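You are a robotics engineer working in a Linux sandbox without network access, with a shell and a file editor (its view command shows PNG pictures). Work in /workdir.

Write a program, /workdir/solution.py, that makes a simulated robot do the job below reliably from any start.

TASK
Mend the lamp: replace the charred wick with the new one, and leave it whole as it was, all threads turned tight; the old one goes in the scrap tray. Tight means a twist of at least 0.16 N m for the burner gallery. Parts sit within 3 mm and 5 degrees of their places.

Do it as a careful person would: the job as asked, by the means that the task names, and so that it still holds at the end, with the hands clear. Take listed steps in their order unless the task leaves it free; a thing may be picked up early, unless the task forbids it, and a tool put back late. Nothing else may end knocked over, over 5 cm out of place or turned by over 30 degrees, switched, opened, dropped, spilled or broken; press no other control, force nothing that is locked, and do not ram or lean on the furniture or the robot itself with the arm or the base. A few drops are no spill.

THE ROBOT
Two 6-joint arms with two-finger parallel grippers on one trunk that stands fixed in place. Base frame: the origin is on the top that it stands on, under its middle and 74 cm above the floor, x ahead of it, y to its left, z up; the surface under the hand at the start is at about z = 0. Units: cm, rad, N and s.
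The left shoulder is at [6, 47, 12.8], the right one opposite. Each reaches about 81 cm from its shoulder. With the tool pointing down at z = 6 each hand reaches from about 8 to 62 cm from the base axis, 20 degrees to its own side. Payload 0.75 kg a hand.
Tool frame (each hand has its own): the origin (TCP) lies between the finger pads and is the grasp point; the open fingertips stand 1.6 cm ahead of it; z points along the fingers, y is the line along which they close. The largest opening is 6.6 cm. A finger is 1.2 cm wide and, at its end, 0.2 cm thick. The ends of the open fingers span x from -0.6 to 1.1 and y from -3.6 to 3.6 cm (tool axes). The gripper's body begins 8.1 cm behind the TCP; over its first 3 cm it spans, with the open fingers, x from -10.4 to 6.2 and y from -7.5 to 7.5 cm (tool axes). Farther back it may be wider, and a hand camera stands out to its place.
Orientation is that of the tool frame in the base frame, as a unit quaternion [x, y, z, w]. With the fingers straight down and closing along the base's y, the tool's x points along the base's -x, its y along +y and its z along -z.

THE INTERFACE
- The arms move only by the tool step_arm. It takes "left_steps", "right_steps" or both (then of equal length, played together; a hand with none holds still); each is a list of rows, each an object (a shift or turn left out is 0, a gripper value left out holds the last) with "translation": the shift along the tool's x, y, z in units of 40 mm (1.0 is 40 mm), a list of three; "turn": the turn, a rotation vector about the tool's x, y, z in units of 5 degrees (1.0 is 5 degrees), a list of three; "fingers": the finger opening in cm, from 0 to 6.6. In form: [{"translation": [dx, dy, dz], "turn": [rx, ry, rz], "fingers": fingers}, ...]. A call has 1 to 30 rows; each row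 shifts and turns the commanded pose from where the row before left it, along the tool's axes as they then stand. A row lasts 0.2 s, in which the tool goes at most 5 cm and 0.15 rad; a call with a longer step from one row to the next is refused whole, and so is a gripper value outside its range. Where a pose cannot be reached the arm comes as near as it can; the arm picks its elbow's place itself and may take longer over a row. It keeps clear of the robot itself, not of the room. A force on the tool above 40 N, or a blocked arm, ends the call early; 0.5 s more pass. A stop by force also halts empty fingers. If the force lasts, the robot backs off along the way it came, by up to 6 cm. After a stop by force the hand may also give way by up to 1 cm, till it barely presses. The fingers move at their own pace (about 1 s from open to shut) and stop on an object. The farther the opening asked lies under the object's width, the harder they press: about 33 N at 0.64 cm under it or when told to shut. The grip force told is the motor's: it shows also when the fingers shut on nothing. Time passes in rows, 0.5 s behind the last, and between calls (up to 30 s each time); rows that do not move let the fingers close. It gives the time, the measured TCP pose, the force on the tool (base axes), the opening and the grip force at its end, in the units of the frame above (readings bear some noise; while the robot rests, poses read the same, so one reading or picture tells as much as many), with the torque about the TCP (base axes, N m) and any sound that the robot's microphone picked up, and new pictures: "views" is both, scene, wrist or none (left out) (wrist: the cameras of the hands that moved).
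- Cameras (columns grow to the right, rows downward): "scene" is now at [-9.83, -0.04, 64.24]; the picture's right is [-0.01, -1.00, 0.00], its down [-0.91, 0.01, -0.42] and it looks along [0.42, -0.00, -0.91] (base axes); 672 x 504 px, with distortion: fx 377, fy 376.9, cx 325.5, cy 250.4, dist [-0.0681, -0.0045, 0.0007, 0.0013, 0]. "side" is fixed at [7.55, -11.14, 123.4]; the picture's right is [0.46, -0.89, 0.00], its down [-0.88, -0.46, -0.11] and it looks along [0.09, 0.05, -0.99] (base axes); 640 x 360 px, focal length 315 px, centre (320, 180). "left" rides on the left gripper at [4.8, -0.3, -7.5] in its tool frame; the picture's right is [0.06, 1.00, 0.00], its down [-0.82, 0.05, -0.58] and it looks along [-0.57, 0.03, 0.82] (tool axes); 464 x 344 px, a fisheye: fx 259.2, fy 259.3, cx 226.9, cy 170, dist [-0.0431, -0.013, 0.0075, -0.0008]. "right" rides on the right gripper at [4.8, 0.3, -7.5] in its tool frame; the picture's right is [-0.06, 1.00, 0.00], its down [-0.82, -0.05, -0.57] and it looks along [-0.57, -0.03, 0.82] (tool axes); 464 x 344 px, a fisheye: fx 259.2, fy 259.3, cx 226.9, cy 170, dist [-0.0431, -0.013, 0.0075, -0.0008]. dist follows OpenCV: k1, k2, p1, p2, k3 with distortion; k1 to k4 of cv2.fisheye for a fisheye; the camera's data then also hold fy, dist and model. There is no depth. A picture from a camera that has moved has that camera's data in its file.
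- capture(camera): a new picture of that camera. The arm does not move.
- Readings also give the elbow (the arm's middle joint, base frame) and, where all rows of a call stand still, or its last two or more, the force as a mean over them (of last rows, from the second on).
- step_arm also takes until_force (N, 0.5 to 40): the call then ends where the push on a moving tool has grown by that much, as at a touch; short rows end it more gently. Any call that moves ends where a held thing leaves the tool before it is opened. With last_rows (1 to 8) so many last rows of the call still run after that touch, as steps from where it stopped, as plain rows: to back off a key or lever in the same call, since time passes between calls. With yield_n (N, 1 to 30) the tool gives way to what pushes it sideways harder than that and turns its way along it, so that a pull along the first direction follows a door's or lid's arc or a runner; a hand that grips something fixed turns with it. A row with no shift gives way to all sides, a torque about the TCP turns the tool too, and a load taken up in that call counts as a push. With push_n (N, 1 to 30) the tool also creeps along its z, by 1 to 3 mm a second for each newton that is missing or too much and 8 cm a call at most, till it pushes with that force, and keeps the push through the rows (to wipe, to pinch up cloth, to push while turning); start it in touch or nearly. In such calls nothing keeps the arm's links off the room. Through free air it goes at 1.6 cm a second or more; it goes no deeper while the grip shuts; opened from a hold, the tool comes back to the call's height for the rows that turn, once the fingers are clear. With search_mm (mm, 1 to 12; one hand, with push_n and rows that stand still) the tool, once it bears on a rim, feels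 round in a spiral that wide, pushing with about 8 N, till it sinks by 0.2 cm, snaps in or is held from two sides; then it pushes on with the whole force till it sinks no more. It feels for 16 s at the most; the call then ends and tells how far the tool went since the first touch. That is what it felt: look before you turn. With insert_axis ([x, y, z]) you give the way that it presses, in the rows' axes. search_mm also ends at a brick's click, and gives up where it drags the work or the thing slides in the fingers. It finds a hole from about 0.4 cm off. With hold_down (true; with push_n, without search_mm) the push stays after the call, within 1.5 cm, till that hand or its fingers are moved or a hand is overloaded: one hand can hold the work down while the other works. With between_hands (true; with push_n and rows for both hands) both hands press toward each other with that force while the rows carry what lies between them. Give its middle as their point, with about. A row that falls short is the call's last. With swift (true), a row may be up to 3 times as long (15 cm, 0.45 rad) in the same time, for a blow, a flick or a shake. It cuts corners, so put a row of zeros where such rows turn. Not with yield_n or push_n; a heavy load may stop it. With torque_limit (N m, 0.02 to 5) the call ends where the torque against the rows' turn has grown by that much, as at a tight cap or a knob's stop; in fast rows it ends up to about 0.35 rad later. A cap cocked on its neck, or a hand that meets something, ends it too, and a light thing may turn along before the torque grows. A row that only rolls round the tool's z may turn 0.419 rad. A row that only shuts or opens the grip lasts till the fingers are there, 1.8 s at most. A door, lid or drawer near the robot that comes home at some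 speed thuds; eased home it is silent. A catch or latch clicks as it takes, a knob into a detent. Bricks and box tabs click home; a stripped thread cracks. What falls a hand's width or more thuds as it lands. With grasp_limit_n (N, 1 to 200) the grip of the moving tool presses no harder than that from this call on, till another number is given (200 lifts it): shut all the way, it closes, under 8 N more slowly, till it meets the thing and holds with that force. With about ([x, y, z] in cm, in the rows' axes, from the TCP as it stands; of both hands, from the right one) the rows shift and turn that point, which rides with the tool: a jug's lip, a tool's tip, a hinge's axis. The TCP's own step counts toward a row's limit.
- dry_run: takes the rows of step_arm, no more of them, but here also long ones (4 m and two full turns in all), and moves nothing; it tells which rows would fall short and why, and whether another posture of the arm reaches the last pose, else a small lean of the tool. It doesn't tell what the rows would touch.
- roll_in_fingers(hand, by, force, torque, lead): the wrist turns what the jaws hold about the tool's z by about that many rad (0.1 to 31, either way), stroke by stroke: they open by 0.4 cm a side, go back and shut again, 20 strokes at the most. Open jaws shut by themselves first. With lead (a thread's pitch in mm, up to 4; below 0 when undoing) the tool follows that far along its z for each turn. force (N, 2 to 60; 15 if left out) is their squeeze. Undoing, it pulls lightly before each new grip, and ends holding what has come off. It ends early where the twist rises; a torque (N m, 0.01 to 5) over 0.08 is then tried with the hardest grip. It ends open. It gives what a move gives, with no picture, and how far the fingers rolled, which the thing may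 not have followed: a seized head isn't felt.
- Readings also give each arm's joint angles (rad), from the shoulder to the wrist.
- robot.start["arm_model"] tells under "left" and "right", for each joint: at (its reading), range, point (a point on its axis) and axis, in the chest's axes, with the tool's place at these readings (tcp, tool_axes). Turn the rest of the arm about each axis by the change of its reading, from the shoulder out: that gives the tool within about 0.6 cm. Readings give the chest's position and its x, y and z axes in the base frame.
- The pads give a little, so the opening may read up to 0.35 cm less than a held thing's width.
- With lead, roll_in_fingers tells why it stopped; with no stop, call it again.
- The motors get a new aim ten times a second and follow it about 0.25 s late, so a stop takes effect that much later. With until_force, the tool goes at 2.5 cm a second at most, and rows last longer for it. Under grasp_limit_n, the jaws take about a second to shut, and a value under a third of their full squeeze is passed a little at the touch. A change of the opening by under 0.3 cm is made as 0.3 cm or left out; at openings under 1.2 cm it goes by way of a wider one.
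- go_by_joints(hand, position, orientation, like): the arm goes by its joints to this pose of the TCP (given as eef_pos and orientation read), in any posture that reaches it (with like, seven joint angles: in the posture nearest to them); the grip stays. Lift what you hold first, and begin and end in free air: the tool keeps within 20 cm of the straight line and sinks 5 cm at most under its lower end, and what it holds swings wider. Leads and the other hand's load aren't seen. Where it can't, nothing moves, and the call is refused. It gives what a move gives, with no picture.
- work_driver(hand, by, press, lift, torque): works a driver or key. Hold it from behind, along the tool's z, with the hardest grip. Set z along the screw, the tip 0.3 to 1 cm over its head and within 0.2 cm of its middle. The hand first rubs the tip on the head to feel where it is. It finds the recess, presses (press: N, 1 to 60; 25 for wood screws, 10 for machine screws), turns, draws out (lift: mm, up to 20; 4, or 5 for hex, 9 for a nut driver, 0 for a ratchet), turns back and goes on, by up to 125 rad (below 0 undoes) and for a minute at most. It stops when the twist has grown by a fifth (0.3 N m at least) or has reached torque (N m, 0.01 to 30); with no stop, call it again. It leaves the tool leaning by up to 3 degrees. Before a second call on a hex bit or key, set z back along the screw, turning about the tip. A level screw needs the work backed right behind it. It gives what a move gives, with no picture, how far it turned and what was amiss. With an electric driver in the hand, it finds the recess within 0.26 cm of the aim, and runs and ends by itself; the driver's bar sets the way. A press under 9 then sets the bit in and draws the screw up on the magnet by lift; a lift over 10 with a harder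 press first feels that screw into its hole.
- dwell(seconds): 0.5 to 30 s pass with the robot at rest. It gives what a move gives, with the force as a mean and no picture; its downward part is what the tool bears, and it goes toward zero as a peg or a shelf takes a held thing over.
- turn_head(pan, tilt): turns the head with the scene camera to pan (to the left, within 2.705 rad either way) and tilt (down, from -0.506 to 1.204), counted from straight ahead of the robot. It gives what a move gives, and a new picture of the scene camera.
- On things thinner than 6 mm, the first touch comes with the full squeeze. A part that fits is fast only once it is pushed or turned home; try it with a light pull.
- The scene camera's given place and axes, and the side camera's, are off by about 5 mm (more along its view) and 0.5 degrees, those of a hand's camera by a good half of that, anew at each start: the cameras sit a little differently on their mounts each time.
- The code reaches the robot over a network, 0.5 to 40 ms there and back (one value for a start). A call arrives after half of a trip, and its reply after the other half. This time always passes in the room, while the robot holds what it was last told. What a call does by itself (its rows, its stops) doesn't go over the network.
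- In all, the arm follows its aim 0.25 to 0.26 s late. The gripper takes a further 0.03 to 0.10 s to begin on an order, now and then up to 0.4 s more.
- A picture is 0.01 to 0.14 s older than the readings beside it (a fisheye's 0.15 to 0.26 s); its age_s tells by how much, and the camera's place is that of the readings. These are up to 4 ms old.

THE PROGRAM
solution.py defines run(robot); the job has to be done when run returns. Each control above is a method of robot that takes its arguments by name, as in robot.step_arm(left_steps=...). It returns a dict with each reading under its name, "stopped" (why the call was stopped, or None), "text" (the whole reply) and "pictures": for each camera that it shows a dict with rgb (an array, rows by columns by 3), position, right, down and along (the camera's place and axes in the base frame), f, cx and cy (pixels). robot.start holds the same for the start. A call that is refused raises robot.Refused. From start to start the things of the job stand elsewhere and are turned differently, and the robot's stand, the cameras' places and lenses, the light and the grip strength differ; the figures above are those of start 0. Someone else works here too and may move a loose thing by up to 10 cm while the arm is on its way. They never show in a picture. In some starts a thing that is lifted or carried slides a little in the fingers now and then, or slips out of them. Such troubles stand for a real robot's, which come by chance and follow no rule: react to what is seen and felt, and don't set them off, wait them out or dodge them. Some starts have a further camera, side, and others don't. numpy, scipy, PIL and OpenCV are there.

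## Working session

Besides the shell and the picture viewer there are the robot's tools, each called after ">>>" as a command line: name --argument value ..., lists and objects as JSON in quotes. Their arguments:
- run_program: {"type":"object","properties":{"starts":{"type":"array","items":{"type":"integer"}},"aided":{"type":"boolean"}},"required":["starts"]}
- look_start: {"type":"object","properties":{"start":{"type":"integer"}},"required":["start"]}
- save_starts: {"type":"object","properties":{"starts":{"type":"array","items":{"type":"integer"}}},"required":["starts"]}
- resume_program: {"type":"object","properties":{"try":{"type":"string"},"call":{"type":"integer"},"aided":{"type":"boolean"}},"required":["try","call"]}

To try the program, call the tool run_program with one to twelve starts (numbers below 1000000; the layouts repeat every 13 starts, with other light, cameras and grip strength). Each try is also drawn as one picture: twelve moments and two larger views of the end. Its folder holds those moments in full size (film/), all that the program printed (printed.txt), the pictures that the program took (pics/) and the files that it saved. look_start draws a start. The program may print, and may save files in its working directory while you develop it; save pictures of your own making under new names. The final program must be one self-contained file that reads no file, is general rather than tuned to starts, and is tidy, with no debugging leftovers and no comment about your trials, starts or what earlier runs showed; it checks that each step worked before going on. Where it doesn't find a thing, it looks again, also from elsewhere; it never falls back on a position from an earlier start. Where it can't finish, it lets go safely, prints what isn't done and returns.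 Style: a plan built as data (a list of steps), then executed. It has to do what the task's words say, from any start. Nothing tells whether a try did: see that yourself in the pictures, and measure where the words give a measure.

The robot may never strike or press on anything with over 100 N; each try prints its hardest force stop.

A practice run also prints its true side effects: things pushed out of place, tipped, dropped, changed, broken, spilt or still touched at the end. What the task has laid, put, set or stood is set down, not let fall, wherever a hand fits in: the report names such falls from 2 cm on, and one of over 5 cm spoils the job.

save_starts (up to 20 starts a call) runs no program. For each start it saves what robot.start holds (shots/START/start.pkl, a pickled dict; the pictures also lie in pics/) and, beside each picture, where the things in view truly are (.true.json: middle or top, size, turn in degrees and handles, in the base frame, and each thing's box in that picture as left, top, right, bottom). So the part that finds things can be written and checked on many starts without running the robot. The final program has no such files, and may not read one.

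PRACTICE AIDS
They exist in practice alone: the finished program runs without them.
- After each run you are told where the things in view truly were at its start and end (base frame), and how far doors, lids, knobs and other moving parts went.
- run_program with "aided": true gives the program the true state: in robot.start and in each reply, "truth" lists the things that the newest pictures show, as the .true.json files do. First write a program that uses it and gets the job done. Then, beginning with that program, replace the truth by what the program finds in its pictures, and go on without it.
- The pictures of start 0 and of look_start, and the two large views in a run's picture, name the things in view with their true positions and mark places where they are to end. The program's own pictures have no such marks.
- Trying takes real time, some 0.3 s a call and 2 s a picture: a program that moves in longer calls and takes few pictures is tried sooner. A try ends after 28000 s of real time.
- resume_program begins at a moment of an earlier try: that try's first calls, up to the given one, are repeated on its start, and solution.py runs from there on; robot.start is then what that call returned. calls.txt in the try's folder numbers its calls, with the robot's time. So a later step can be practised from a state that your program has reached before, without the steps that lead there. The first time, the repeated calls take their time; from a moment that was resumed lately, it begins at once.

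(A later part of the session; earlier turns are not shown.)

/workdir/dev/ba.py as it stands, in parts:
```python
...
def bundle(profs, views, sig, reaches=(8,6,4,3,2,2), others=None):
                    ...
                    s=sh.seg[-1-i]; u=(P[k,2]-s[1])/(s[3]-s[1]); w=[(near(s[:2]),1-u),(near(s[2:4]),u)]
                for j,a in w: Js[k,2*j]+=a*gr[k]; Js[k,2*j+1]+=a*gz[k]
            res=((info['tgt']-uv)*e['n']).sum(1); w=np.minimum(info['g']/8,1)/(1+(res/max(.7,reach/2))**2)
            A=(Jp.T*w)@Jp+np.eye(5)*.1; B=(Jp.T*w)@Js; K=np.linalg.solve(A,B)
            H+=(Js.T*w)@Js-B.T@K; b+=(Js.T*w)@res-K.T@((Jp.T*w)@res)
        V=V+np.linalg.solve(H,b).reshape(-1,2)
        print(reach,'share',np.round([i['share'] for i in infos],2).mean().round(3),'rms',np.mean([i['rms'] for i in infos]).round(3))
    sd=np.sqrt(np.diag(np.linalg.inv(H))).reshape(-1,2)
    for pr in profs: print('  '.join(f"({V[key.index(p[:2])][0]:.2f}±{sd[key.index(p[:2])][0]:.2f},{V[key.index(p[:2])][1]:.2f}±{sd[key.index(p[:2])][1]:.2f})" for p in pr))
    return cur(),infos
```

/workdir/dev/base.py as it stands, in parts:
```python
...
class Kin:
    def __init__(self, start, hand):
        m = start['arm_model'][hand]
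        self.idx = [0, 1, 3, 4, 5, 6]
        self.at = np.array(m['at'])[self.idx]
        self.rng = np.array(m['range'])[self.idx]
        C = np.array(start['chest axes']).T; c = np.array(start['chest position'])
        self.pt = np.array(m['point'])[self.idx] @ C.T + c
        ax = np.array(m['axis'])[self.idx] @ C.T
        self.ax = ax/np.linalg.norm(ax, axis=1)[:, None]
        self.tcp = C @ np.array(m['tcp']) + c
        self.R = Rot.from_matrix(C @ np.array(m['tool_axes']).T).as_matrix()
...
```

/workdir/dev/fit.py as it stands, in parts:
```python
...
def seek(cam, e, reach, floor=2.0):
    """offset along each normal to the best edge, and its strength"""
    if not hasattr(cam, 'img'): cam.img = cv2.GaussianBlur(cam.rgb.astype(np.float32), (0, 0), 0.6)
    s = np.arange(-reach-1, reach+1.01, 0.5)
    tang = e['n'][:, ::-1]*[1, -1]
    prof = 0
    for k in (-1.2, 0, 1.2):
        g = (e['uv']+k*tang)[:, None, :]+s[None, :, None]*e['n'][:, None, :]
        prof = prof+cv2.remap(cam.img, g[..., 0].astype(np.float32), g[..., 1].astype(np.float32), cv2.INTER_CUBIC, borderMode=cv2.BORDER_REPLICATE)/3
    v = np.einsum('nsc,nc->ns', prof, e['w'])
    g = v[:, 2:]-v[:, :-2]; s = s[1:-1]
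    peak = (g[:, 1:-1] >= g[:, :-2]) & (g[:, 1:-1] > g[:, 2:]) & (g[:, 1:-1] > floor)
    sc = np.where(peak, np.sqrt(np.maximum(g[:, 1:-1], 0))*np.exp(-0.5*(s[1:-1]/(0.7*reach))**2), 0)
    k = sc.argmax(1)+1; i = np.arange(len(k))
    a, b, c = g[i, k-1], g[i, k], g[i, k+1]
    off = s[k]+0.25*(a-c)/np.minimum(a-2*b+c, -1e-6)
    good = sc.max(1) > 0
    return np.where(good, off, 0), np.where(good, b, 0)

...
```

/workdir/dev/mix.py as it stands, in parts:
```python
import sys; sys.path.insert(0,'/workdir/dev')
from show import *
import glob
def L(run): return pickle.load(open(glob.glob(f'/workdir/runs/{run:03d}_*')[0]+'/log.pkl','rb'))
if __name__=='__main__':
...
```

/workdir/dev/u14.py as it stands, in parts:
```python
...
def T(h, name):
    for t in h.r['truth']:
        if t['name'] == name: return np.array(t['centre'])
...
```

View /workdir/view/a.png

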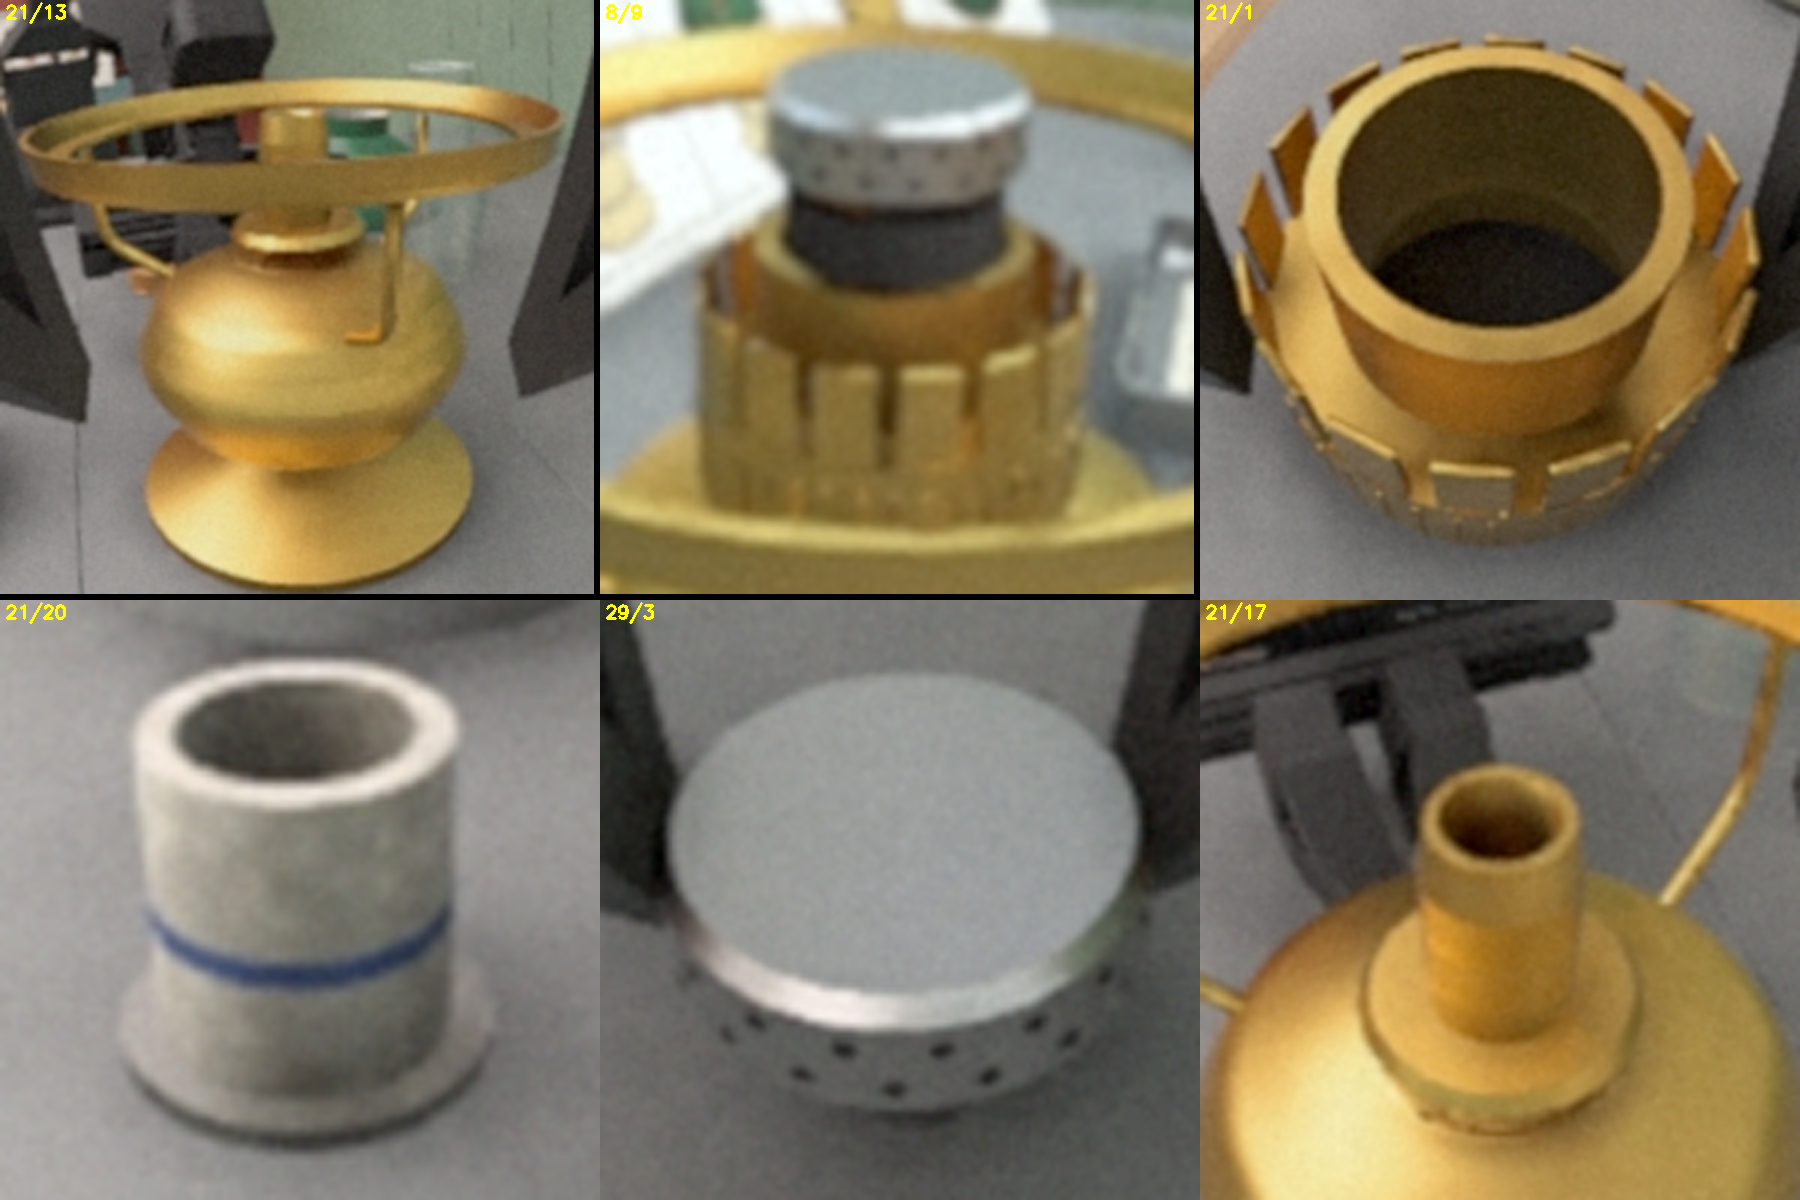

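```bash
mkdir -p /workdir/src; cd /workdir/src; cat > a_geometry.py <<'E'
import copy
from dataclasses import dataclass

import cv2
import numpy as np
from scipy.spatial.transform import Rotation

UP = np.array([0.0, 0.0, 1.0])
norm = np.linalg.norm


class Trouble(Exception):
    """A step did not work."""


# ---------------------------------------------------------------- geometry

def turn_by(vector):
    return Rotation.from_rotvec(vector).as_matrix()


def turn_of(matrix):
    return Rotation.from_matrix(matrix).as_rotvec()


def turn_onto(a, b):
    """The least rotation that takes the unit vector a to b."""
    c = np.cross(a, b)
    return turn_by(c * np.arctan2(norm(c), a @ b) / max(norm(c), 1e-12))


def degrees_between(a, b):
    return np.degrees(np.arctan2(norm(np.cross(a, b)), a @ b))


def level(azimuth):
    """The level unit vector at an azimuth in degrees."""
    return np.array([np.cos(np.radians(azimuth)), np.sin(np.radians(azimuth)), 0.0])


def flat(point):
    return np.array([point[0], point[1], 0.0])


def tool_frame(azimuth, lean, roll=0.0):
    """Fingers that lean from straight down toward an azimuth and roll about themselves (degrees)."""
    return Rotation.from_euler('ZYZ', [azimuth, 180 - lean, roll], degrees=True).as_matrix()


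def frame_along(axis):
    x = np.cross([0, 1, 0] if abs(axis[1]) < 0.9 else [1, 0, 0], axis)
    x /= norm(x)
    return np.c_[x, np.cross(axis, x), axis]


def disc_points(centre, radius, step):
    """A level grid of points round a centre."""
    ticks = np.arange(-(radius // step), radius // step + 1) * step
    grid = np.stack(np.meshgrid(ticks, ticks, [0.0]), -1).reshape(-1, 3)
    return centre + grid[norm(grid, axis=1) <= radius + 1e-6]


def least_squares(residuals, x, robust, rounds, scale):
    """Gauss-Newton; outliers among the first `robust` residuals count less."""
    for _ in range(rounds):
        r = residuals(x)
        jac = np.stack([(residuals(x + 1e-5 * e) - r) * 1e5 for e in np.eye(len(x))], 1)
        weight = np.ones(len(r))
        weight[:robust] = 1 / (1 + (r[:robust] / scale) ** 2)
        x = x - np.linalg.solve((jac.T * weight) @ jac + 1e-6 * np.eye(len(x)), (jac.T * weight) @ r)
    return x


@dataclass
class Pose:
    """Where a round thing is: the middle of its foot, and its axis."""
    foot: np.ndarray
    axis: np.ndarray

    def at(self, height):
        return self.foot + height * self.axis

    def out_of(self, origin, frame):
        """This pose, given in a frame, in the frame's parent."""
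        return Pose(origin + frame @ self.foot, frame @ self.axis)

    def into(self, origin, frame):
        return Pose(frame.T @ (self.foot - origin), frame.T @ self.axis)


E
cat > b_vision.py <<'E'
# ---------------------------------------------------------------- cameras and outlines

class Picture:
    """A picture with its camera's place and lens."""

    def __init__(self, data):
        self.rgb = data['rgb']
        self.place = np.array(data['position'], float)
        self.frame = Rotation.from_matrix(np.array([data['right'], data['down'], data['along']]).T).as_matrix()
        self.focal = np.array([data['f'], data.get('fy', data['f'])])
        self.centre = np.array([data['cx'], data['cy']])
        self.fisheye = data.get('model') == 'fisheye'
        self.dist = np.array(data.get('dist', [0] * 5), float)
        self.size = np.array(self.rgb.shape[1::-1])
        self.hidden = np.zeros(self.rgb.shape[:2], bool)

    def seen_from(self, place, frame):
        other = copy.copy(self)
        other.place, other.frame = place, frame
        return other

    def blurred(self, sigma):
        return cv2.GaussianBlur(self.rgb.astype(np.float32), (0, 0), sigma)

    def _radial(self, square):
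        k = self.dist
        if self.fisheye:
            return 1 + square * (k[0] + square * (k[1] + square * (k[2] + square * k[3])))
        return 1 + square * (k[0] + square * (k[1] + square * k[4]))

    def _distort(self, local):
        if self.fisheye:
            r = np.maximum(np.hypot(local[..., 0], local[..., 1]), 1e-9)
            angle = np.arctan2(r, local[..., 2])
            return local[..., :2] * (angle * self._radial(np.minimum(angle, 1.5) ** 2) / r)[..., None]
        x, y = np.moveaxis(local[..., :2] / np.maximum(local[..., 2:], 1e-3), -1, 0)
        square = x * x + y * y
        gain, (p1, p2) = self._radial(np.minimum(square, 2.5)), self.dist[2:4]
        return np.stack([x * gain + 2 * p1 * x * y + p2 * (square + 2 * x * x),
                         y * gain + 2 * p2 * x * y + p1 * (square + 2 * y * y)], -1)

    def pixels(self, points):
        return self._distort((points - self.place) @ self.frame) * self.focal + self.centre

    def rays(self, pixels):
        bent = (np.asarray(pixels, float) - self.centre) / self.focal
        if self.fisheye:
            angle = r = np.maximum(norm(bent, axis=-1, keepdims=True), 1e-9)
            for _ in range(10):
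                angle = r / self._radial(angle ** 2)
            local = np.concatenate([bent * np.sin(angle) / r, np.cos(angle)], -1)
        else:
            local = np.concatenate([bent, np.ones_like(bent[..., :1])], -1)
            for _ in range(10):
                local[..., :2] += bent - self._distort(local)
        return local / norm(local, axis=-1, keepdims=True) @ self.frame.T

    def on_level(self, pixels, height):
        rays = self.rays(pixels)
        return self.place + rays * (height - self.place[2]) / np.minimum(rays[..., 2:], -1e-3)

    def shows(self, pixels):
        index = np.clip(np.round(pixels), 0, self.size - 1).astype(int)
        inside = ((pixels > 3) & (pixels < self.size - 4)).all(-1)
        return inside & ~self.hidden[index[..., 1], index[..., 0]]


# An edge between two materials is sought in the difference of their tints (R, G, B).
# Edges of 'vague' surfaces are not used; those of mirroring ones may have either sign.
TINTS = {'plain': (0, 0, 0), 'vague': (0, 0, 0), 'mirror': (0, 0, 0), 'bevel': (0, 0, 0),
         'brass': (1, 0, -1), 'gilt': (1.5, 0.5, -0.5), 'green': (-1, 1, 0), 'blue': (-1.3, -0.3, 0.7),
         'white': (0.5, 0.5, 0.5), 'dark': (-0.5, -0.5, -0.5)}
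MATERIALS = list(TINTS)
TINT = np.array(list(TINTS.values()), float)
VAGUE = MATERIALS.index('vague')
MIRRORING = [MATERIALS.index('mirror'), MATERIALS.index('bevel')]
GREY = np.full(3, 3 ** -0.5)


class Shape:
    """A turned body. A profile lists (radius, height) corners; a material holds from its corner on."""

    def __init__(self, *profiles):
        self.profiles = profiles
        bands, material = [], 'plain'
        for profile in profiles:
            for a, b in zip(profile, profile[1:]):
                material = a[2] if len(a) > 2 else material
                bands.append((*a[:2], b[0], b[1] + 1e-3 * (abs(b[1] - a[1]) < 1e-3), MATERIALS.index(material)))
        self.bands = np.array(bands)
        self.circles = np.unique([c[:2] for profile in profiles for c in profile if c[0] > 0], axis=0)
        self.radius, self.height = self.circles.max(0)

    def carrying(self, other, height):
        raised = [[(c[0], c[1] + height, *c[2:]) for c in profile] for profile in other.profiles]
        return Shape(*self.profiles, *raised)

    def hit(self, pose, eye, rays):
        """How far each ray goes till it meets the body, and the material there."""
        frame = frame_along(pose.axis)
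        o, d = (eye - pose.foot) @ frame, rays @ frame
        r0, z0, r1, z1, material = self.bands.T
        slope = (r1 - r0) / (z1 - z0)
        wide = r0 + slope * (o[2] - z0)
        a = (d[:, :2] ** 2).sum(1, keepdims=True) - (d[:, 2:] * slope) ** 2
        b = (d[:, :2] @ o[:2])[:, None] - d[:, 2:] * wide * slope
        square = b * b - a * (o[:2] @ o[:2] - wide * wide)
        a = np.where(np.abs(a) < 1e-12, 1e-12, a)
        reach = np.full(a.shape, np.inf)
        for sign in (-1, 1):
            t = (sign * np.sqrt(np.maximum(square, 0)) - b) / a
            along = (o[2] + t * d[:, 2:] - z0) / (z1 - z0)
            reach = np.minimum(reach, np.where((square > 0) & (along >= 0) & (along <= 1) & (t > 0), t, np.inf))
        nearest = reach.min(1)
        return nearest, np.where(np.isfinite(nearest), material[reach.argmin(1)], 0).astype(int)

    def curves(self, eye, spacing):
        """Points and tangents on the circles and silhouettes, `spacing` rad apart as seen from the eye."""
        points, tangents = [], []
        for r, z in self.circles:
            count = int(np.clip(2 * np.pi * r / norm(eye - z * UP) / spacing, 16, 200))
            a = np.arange(count) * 2 * np.pi / count
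            points.append(np.c_[r * np.cos(a), r * np.sin(a), np.full(count, z)])
            tangents.append(np.c_[-np.sin(a), np.cos(a), np.zeros(count)])
        for r0, z0, r1, z1, _ in self.bands:
            cosine = (r0 + (r1 - r0) / (z1 - z0) * (eye[2] - z0)) / max(norm(eye[:2]), 1e-6)
            for sign in (-1, 1) if abs(cosine) < 1 else ():
                out = level(np.degrees(np.arctan2(eye[1], eye[0]) + sign * np.arccos(cosine)))
                start, run = r0 * out + z0 * UP, (r1 - r0) * out + (z1 - z0) * UP
                count = int(norm(np.cross(run, start - eye)) / norm(start - eye) ** 2 / spacing + 0.5)
                points.append(start + (np.arange(count)[:, None] + 0.5) / max(count, 1) * run)
                tangents.append(np.tile(run / norm(run), (count, 1)))
        return np.vstack(points), np.vstack(tangents)


@dataclass
class Edges:
    """Points of an outline: in space, in the picture, their normals there, and what the edge looks like."""
    points: np.ndarray
    pixels: np.ndarray
    normals: np.ndarray
    tints: np.ndarray
    either_sign: np.ndarray

    def only(self, keep):
        return Edges(*(values[keep] for values in vars(self).values()))


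def normals_of(picture, points, tangents):
    along = picture.pixels(points + 0.01 * tangents) - picture.pixels(points)
    return along[..., ::-1] * [1, -1] / np.maximum(norm(along, axis=-1, keepdims=True), 1e-12)


def outline(picture, shape, pose, others=(), gap=4.0):
    """The edges that a shape turns to the camera; `others` are the (shape, pose) round it."""
    frame, eye = frame_along(pose.axis), picture.place
    points, tangents = shape.curves((eye - pose.foot) @ frame, gap / picture.focal[0])
    points, tangents = points @ frame.T + pose.foot, tangents @ frame.T
    reach = norm(points - eye, axis=1)
    open_to_view = shape.hit(pose, eye, (points - eye) / reach[:, None])[0] > reach - 0.15
    points, tangents, reach = points[open_to_view], tangents[open_to_view], reach[open_to_view]
    pixels, normals = picture.pixels(points), normals_of(picture, points, tangents)
    sides, covered = [], np.zeros(len(points), bool)
    for shift in (-0.4, 0.4):
        rays = picture.rays(np.clip(pixels + shift * normals, -100, picture.size + 100))
        depth, material = shape.hit(pose, eye, rays)
        for other, other_pose in others:
            other_depth, other_material = other.hit(other_pose, eye, rays)
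            covered |= other_depth < reach - 0.1
            material, depth = np.where(other_depth < depth, other_material, material), np.minimum(depth, other_depth)
        sides.append(material)
    tints = TINT[sides[1]] - TINT[sides[0]]
    either_sign = np.isin(sides, MIRRORING).any(0) & (norm(tints, axis=1) < 1.2)
    tints[either_sign] = GREY
    usable = (sides[0] != sides[1]) & (np.array(sides) != VAGUE).all(0) & (norm(tints, axis=1) > 0.1) & ~covered
    tints /= np.maximum(norm(tints, axis=1, keepdims=True), 1e-9)
    return Edges(points, pixels, normals, tints, either_sign).only(usable)


def sample(image, pixels):
    pixels = pixels.astype(np.float32)
    return cv2.remap(image, pixels[..., 0], pixels[..., 1], cv2.INTER_CUBIC, borderMode=cv2.BORDER_REPLICATE)


def seek_edges(image, edges, reach, floor=2.0):
    """For each point, the pixel of the best edge within reach along its normal, and its strength (0: none)."""
    shifts = np.arange(-reach - 1, reach + 1.01, 0.5)
    line = edges.pixels[:, None] + shifts[:, None] * edges.normals[:, None]
    aside = edges.normals[:, None, ::-1] * [1, -1]
    values = np.einsum('nsc,nc->ns', sum(sample(image, line + k * aside) for k in (-1.2, 0, 1.2)) / 3, edges.tints)
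    slope = values[:, 2:] - values[:, :-2]
    slope[edges.either_sign] = np.abs(slope[edges.either_sign])
    before, here, after, shifts = slope[:, :-2], slope[:, 1:-1], slope[:, 2:], shifts[2:-2]
    peaks = (here >= before) & (here > after) & (here > floor)
    merit = peaks * np.sqrt(np.abs(here)) * np.exp(-(shifts / reach) ** 2)
    best = np.arange(len(merit)), merit.argmax(1)
    a, b, c, found = before[best], here[best], after[best], peaks[best]
    shift = np.where(found, shifts[best[1]] + 0.25 * (a - c) / np.minimum(a - 2 * b + c, -1e-6), 0)
    return edges.pixels + shift[:, None] * edges.normals, b * found


@dataclass
class Sighting(Pose):
    """A fitted pose, with how many of the outline's points met an edge, and their share."""
    count: int = 0
    share: float = 0.0


def fit_shape(picture, shape, pose, others=(), reach=8, shift=2.0, tilt=5.0):
    """Pull the outline onto the picture's edges; shift (cm) and tilt (degrees) tell how sure the pose is."""
    image, middle = picture.blurred(0.6), 0.7 * shape.height
    first, trust = pose, np.r_[np.ones(3) / np.square(shift), np.ones(2) / np.radians(tilt) ** 2]
    for reach in [r for r in (12, 8, 6, 4, 3) if r <= reach] + [2, 2]:
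        edges = outline(picture, shape, pose, others)
        edges = edges.only(picture.shows(edges.pixels))
        if len(edges.points) < 8:
            return Sighting(first.foot, first.axis)
        targets, strength = seek_edges(image, edges, reach)
        arms = edges.points - pose.at(middle)
        for round_ in range(4):
            points, across = arms + pose.at(middle), frame_along(pose.axis)[:, :2]
            pixels = picture.pixels(points)
            miss = ((targets - pixels) * edges.normals).sum(1)
            pull = np.stack([((picture.pixels(points + 1e-3 * e) - pixels) * edges.normals).sum(1) * 1e3
                             for e in np.eye(3)], 1)
            jac = np.c_[pull, np.cross(arms, pull) @ across]
            weight = np.minimum(strength / 8, 1) / (1 + (miss / max(0.5, reach / (2 + round_))) ** 2) ** 2
            back = np.r_[first.at(middle) - pose.at(middle), np.cross(pose.axis, first.axis) @ across]
            move = np.linalg.solve((jac.T * weight) @ jac + np.diag(trust), (jac.T * weight) @ miss + trust * back)
            turn = turn_by(across @ move[3:])
            arms, axis = arms @ turn.T, turn @ pose.axis
            pose = Pose(pose.at(middle) + move[:3] - middle * axis, axis)
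    met = (strength > 0) & (np.abs(miss) < 1)
    return Sighting(pose.foot, pose.axis, int(met.sum()), float(met.mean()))


def match_scores(picture, edges, shifts, blur):
    """How well an outline meets the picture's edges (-1/3 to 1) when it is moved by each of the shifts."""
    image = picture.blurred(blur)
    slopes = np.stack([cv2.Sobel(image, cv2.CV_32F, *way) for way in ((1, 0), (0, 1))], -1) * blur / 8
    pixels = picture.pixels(edges.points + shifts[:, None])
    u, v = np.moveaxis(np.clip(np.round(pixels), 0, picture.size - 1).astype(int), -1, 0)
    slope = np.einsum('snck,nc->snk', slopes[v, u], edges.tints.astype(np.float32))
    across = (slope * edges.normals).sum(-1)
    along = np.abs((slope * edges.normals[:, ::-1] * [1, -1]).sum(-1))
    across = np.where(edges.either_sign, np.abs(across), across) - 0.7 * along
    shown = picture.shows(pixels)
    return (np.clip(across / 6, -1 / 3, 1) * shown).sum(1) / np.maximum(shown.sum(1), 0.5 * len(edges.points) + 1)


def search_shape(picture, shape, pose, radius, others=(), keep=3):
    """Slide a shape on its level within a radius; the best few places, best first."""
    cell = norm(pose.at(shape.height) - picture.place) / picture.focal[0]
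    blur = float(np.clip(shape.radius / cell / 16, 0.8, 2.5))
    step, patch = 1.3 * blur * cell, max(2.0, 45 * cell)
    found = []
    for centre in disc_points(pose.foot, radius + 0.7 * patch, 1.4 * patch):
        edges = outline(picture, shape, Pose(centre, pose.axis), others, gap=3 * blur)
        shifts = disc_points(np.zeros(3), patch, step)
        shifts = shifts[norm(centre + shifts - pose.foot, axis=1) <= radius]
        if len(shifts) and len(edges.points) >= 8 and picture.shows(edges.pixels).any():
            scores = match_scores(picture, edges, shifts, blur)
            found.append((scores.max(), centre + shifts[scores.argmax()]))
    places = []
    for score, foot in sorted(found, key=lambda item: -item[0]):
        if all(norm(foot - other.foot) > 0.7 * shape.radius for _, other in places):
            places.append((score, Pose(foot, pose.axis)))
    return places[:keep]


E
cd /workdir; cat > dev/lib.py <<'E'
"""offline helpers: load src modules into one namespace, convert old logs"""
import sys, glob, pickle, json, types, numpy as np, cv2
np.set_printoptions(precision=2, suppress=True, linewidth=200)
def load_src(*names):
    m = types.ModuleType('prog'); sys.modules['prog'] = m
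    for f in sorted(glob.glob('/workdir/src/*.py')):
        if not names or f.split('/')[-1][0] in names: exec(compile(open(f).read(), f, 'exec'), m.__dict__)
    return m
def montage(ims, cols, out='/workdir/view/a.png'):
    h=max(i.shape[0] for i in ims); w=max(i.shape[1] for i in ims); rows=(len(ims)+cols-1)//cols
    M=np.zeros((rows*h,cols*w,3),np.uint8)
    for k,i in enumerate(ims): M[k//cols*h:k//cols*h+i.shape[0],k%cols*w:k%cols*w+i.shape[1]]=i
    cv2.imwrite(out,M)
def label(im,t):
    im=np.ascontiguousarray(im); cv2.putText(im,t,(5,16),0,.5,(0,255,255),1,cv2.LINE_AA); return im
def draw(P, pic, items, S=1.0, crop=None, text=''):
    """items: (shape,pose[,others]); crop: half size in px round the first item"""
    im = cv2.resize(pic.rgb[..., ::-1], None, fx=S, fy=S, interpolation=cv2.INTER_CUBIC); c=None
    for it in items:
        e = P.outline(pic, *it); e = e.only(pic.shows(e.pixels))
        if not len(e.points): continue
        if c is None: c=(e.pixels.min(0)+e.pixels.max(0))/2
        tg, g = P.seek_edges(pic.blurred(.6), e, 2); good=(g>0)&(np.linalg.norm(tg-e.pixels,axis=1)<1)
        for p, k in zip(e.pixels, good):
            cv2.circle(im, tuple(np.round(((p+.5)*S-.5)*16).astype(int)), 14, (255, 0, 255) if k else (0, 0, 255), -1, cv2.LINE_AA, 4)
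    if crop and c is not None:
        x0,y0=np.clip(c-crop,0,pic.size-2*crop); im=im[int(y0*S):int((y0+2*crop)*S),int(x0*S):int((x0+2*crop)*S)]
    return label(im[::-1, ::-1].copy() if pic.fisheye else im, text)
def old(P, run):
    sys.path.insert(0,'/workdir/dev'); import sol
    out=[]
    for tag,c in pickle.load(open(glob.glob(f'/workdir/runs/{run:03d}_*')[0]+'/log.pkl','rb')):
        p=P.Picture(dict(rgb=c.rgb,position=c.p,right=c.R[:,0],down=c.R[:,1],along=c.R[:,2],f=c.f[0],fy=c.f[1],cx=c.c[0],cy=c.c[1],model=c.model,dist=c.k))
        if getattr(c,'mask',None) is not None: p.hidden=c.mask
        p.truth={t['name']:t for t in (getattr(c,'truth',None) or [])}; p.tag=tag; p.mount=getattr(c,'mount',None); p.width=getattr(c,'width',None); p.id=f'{run}/{len(out)}'
        out.append(p)
    return out
def bundle(P, profs, views, sig, reaches=(6,4,3,2,2)):
    """views: [pic,pose,others]"""
    key=sorted({(p[0],p[1]) for pr in profs for p in pr}); V0=np.array(key,float); V=V0.copy()
    S=np.array([sig(*k) if k[0]>0 else (1e-4,1e-4) for k in key],float)
    cur=lambda d: [[(round(float(V[key.index(p[:2])][0]),d),round(float(V[key.index(p[:2])][1]),d))+tuple(p[2:]) for p in pr] for pr in profs]
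    segs=[(key.index(a[:2]),key.index(b[:2])) for pr in profs for a,b in zip(pr,pr[1:])]
    for reach in reaches:
        sh=P.Shape(*cur(4)); n=len(V)*2
        H=np.diag(1/S.ravel()**2); b=((V0-V)/S**2).ravel(); shares=[]
        for v in views:
            pic=v[0]; v[1]=pose=P.fit_shape(pic,sh,v[1],v[2],reach,**(v[3] if len(v)>3 else {})); shares.append(pose.share)
            if pose.count<8: continue
            e=P.outline(pic,sh,pose,v[2]); e=e.only(pic.shows(e.pixels)); tg,g=P.seek_edges(pic.blurred(.6),e,reach)
            X=e.points; G=np.stack([((pic.pixels(X+1e-3*a)-e.pixels)*e.normals).sum(1)*1e3 for a in np.eye(3)],1)
            F=P.frame_along(pose.axis); Y=X-pose.foot; Jp=np.c_[G,np.cross(Y,G)@F[:,:2]]; Gl=G@F; L=Y@F
            r=np.linalg.norm(L[:,:2],axis=1); gr=(Gl[:,:2]*L[:,:2]).sum(1)/r; rz=np.c_[r,L[:,2]]
            A=V[[s[0] for s in segs]]; B=V[[s[1] for s in segs]]
            u=np.clip(((rz[:,None]-A)*(B-A)).sum(-1)/np.maximum(((B-A)**2).sum(-1),1e-9),0,1); d=np.linalg.norm(A+u[...,None]*(B-A)-rz[:,None],axis=-1); k=d.argmin(1)
            Js=np.zeros((len(X),n))
            for i,kk in enumerate(k):
                for j,a in zip(segs[kk],(1-u[i,kk],u[i,kk])): Js[i,2*j]+=a*gr[i]; Js[i,2*j+1]+=a*Gl[i,2]
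            res=((tg-e.pixels)*e.normals).sum(1); w=np.minimum(g/8,1)/(1+(res/max(.7,reach/2))**2)
            pr=np.r_[.1,.1,.1,[1/np.radians(v[3].get('tilt',5) if len(v)>3 else 5)**2]*2]
            Ap=(Jp.T*w)@Jp+np.diag(pr); Bp=(Jp.T*w)@Js; K=np.linalg.solve(Ap,Bp)
            H+=(Js.T*w)@Js-Bp.T@K; b+=(Js.T*w)@res-K.T@((Jp.T*w)@res)
        V=V+np.linalg.solve(H,b).reshape(-1,2)
        print(reach,'share',np.round(np.mean(shares),3),end='; ')
    sd=np.sqrt(np.diag(np.linalg.inv(H))).reshape(-1,2); print()
    for pr in profs: print('  '.join(f"({V[key.index(p[:2])][0]:.2f}±{sd[key.index(p[:2])][0]:.2f},{V[key.index(p[:2])][1]:.2f}±{sd[key.index(p[:2])][1]:.2f})" for p in pr))
    print(cur(2)); return cur(3)
E
cat > dev/b1.py <<'E'
from lib import *
P=load_src('a','b'); UP=P.UP
R={r:old(P,r) for r in (7,8,13,14,19,21,22,29)}
BASE=[(0,0,'vague'),(6.25,0),(6.25,0.35,'brass'),(2.2,2.4),(2.2,3.2),(4.0,3.7),(5.0,4.7),(5.47,5.63),(5.55,6.32),(5.3,7.2),(4.74,8.01),(3.9,8.7),(2.92,9.12),(2.0,9.3,'vague'),(2.05,10.4),(0.95,10.4,'brass'),(0.95,13.0),(0.88,13.8,'gilt'),(0.66,13.8,'dark'),(0.66,10.5),(0,10.5)]
RING=[(6.83,13.02,'brass'),(8.0,13.0),(8.25,14.0),(8.05,14.0),(7.8,13.23),(6.83,13.2),(6.83,13.02)]
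blk=P.Shape([(0,9.3,'vague'),(2.9,9.3),(2.9,12.6),(1.8,15.5),(0,15.5)])
views=[]
for r,idx,bare in [(21,[13,14,15,16,17],1),(21,[3,4],0),(8,[9,10,11,19,20,21,22,23],0),(7,[19,20,21,22,23,24],0),(19,[0,1,12,13,14,15,16],0),(14,[6,7,8],0),(29,[0],0)]:
    for i in idx:
        pic=R[r][i]; t=pic.truth.get('lamp base')
        if not t or t['tilt']>2: continue
        foot=P.flat(t['centre']); sh=P.Shape(BASE,RING)
        oth=[] if bare else [(blk,P.Pose(foot,UP))]
        c=P.search_shape(pic,sh,P.Pose(foot,UP),2,oth)[0][1]
        s=P.fit_shape(pic,sh,c,oth,12); oth=[] if bare else [(blk,s)]
        views.append([pic,s,oth])
pr=bundle(P,[BASE,RING],views,lambda r,z:(.002,.002) if (r,z)==(8.25,14.0) else (.15,.002) if z==0 else (.15,.15))
sh=P.Shape(*pr)
for pic,s,o in views: print(pic.id,s.at(14)-P.flat(pic.truth['lamp base']['centre']),s.axis[:2]*57.3,s.count,round(s.share,2))
montage([draw(P,v[0],[(sh,v[1],v[2])],1.9,text=v[0].id) for v in [views[i] for i in (0,2,4,6)]],2)
E
cd dev; time python3 b1.py
```

```text
6 share 0.841; 4 share 0.948; 3 share 0.949; 2 share 0.95; 2 share 0.949; 
(0.00±0.00,0.00±0.00)  (6.11±0.02,0.00±0.00)  (6.20±0.01,0.53±0.02)  (2.20±0.15,2.40±0.15)  (2.20±0.15,3.20±0.15)  (4.02±0.15,3.68±0.15)  (4.88±0.07,4.61±0.11)  (5.43±0.02,5.66±0.06)  (5.52±0.01,6.38±0.02)  (5.51±0.01,6.41±0.02)  (4.69±0.02,8.12±0.03)  (4.07±0.08,8.59±0.06)  (2.90±0.08,9.10±0.07)  (2.00±0.15,9.30±0.15)  (2.05±0.15,10.40±0.15)  (0.99±0.07,10.40±0.15)  (1.06±0.02,12.98±0.10)  (0.96±0.01,13.78±0.01)  (0.74±0.01,13.77±0.02)  (0.66±0.15,10.50±0.15)  (0.00±0.00,10.50±0.00)
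(6.86±0.00,13.06±0.01)  (7.97±0.01,12.93±0.01)  (8.25±0.00,14.00±0.00)  (8.25±0.00,14.00±0.00)  (7.80±0.15,13.23±0.15)  (6.85±0.00,13.10±0.01)  (6.86±0.00,13.06±0.01)
[[(0.0, 0.0, 'vague'), (6.11, 0.0), (6.2, 0.53, 'brass'), (2.2, 2.4), (2.2, 3.2), (4.02, 3.68), (4.88, 4.61), (5.43, 5.66), (5.52, 6.38), (5.51, 6.41), (4.69, 8.12), (4.07, 8.59), (2.9, 9.1), (2.0, 9.3, 'vague'), (2.05, 10.4), (0.99, 10.4, 'brass'), (1.06, 12.98), (0.96, 13.78, 'gilt'), (0.74, 13.77, 'dark'), (0.66, 10.5), (0.0, 10.5)], [(6.86, 13.06, 'brass'), (7.97, 12.93), (8.25, 14.0), (8.25, 14.0), (7.8, 13.23), (6.85, 13.1), (6.86, 13.06)]]
21/13 [ 0.18 -0.04 13.82] [0.1  0.89] 483 0.9
21/14 [ 0.08 -0.03 14.02] [0.18 0.74] 367 0.96
21/15 [-0.1   0.02 14.05] [0.13 0.54] 525 0.96
21/16 [-0.1   0.01 14.05] [0.37 0.41] 564 0.93
21/17 [-0.09 -0.03 13.97] [0.21 0.79] 592 0.98
21/3 [-0.16 -0.02 14.05] [0.48 0.5 ] 442 0.94
21/4 [-0.08  0.01 14.03] [0.47 0.49] 391 0.94
8/9 [ 0.    0.12 14.02] [ 0.4  -0.72] 303 0.98
8/10 [-0.07  0.23 14.07] [ 0.32 -0.66] 386 0.96
8/11 [-0.02  0.3  14.07] [ 0.44 -0.48] 514 0.93
8/19 [ 0.25  0.09 13.91] [0.14 0.67] 376 0.93
8/20 [ 0.11 -0.09 13.91] [0.32 0.91] 315 1.0
8/21 [-0.06 -0.09 14.02] [0.16 0.7 ] 383 0.96
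8/22 [-0.08 -0.05 14.02] [0.28 0.56] 525 0.98
8/23 [-0.08 -0.02 14.08] [0.59 0.51] 483 0.93
7/19 [-0.23 -0.17 13.96] [0.47 0.92] 376 0.95
7/20 [-0.03 -0.08 13.92] [0.3  0.84] 365 0.98
7/21 [ 0.26 -0.04 13.83] [-0.08  0.74] 340 0.91
7/22 [ 0.11 -0.12 13.93] [0.11 0.85] 350 0.95
7/23 [-0.23 -0.12 14.06] [0.05 0.46] 481 0.96
7/24 [-0.21 -0.05 14.1 ] [0.17 0.69] 457 0.91
19/0 [-0.07  0.03 14.03] [0.54 0.43] 442 0.9
19/1 [-0.04  0.05 14.09] [0.64 0.7 ] 330 0.94
19/12 [ 0.18 -0.02 13.9 ] [0.18 0.88] 345 0.92
19/13 [ 0.04 -0.06 13.93] [0.16 0.77] 311 0.97
19/14 [-0.15 -0.05 14.01] [0.19 0.78] 513 0.98
19/15 [-0.13  0.08 14.05] [0.72 1.21] 424 0.92
19/16 [-0.05  0.01 14.06] [0.74 0.37] 317 0.91
14/6 [ 0.06 -0.06 13.91] [0.26 0.86] 310 1.0
14/7 [-0.12 -0.09 13.94] [0.1  0.79] 522 0.99
14/8 [-0.06  0.   14.03] [0.64 0.58] 453 0.92
29/0 [-0.13 -0.02 14.06] [0.46 0.42] 485 0.96
real	0m13.214s
user	0m16.095s
sys	0m0.488s
```

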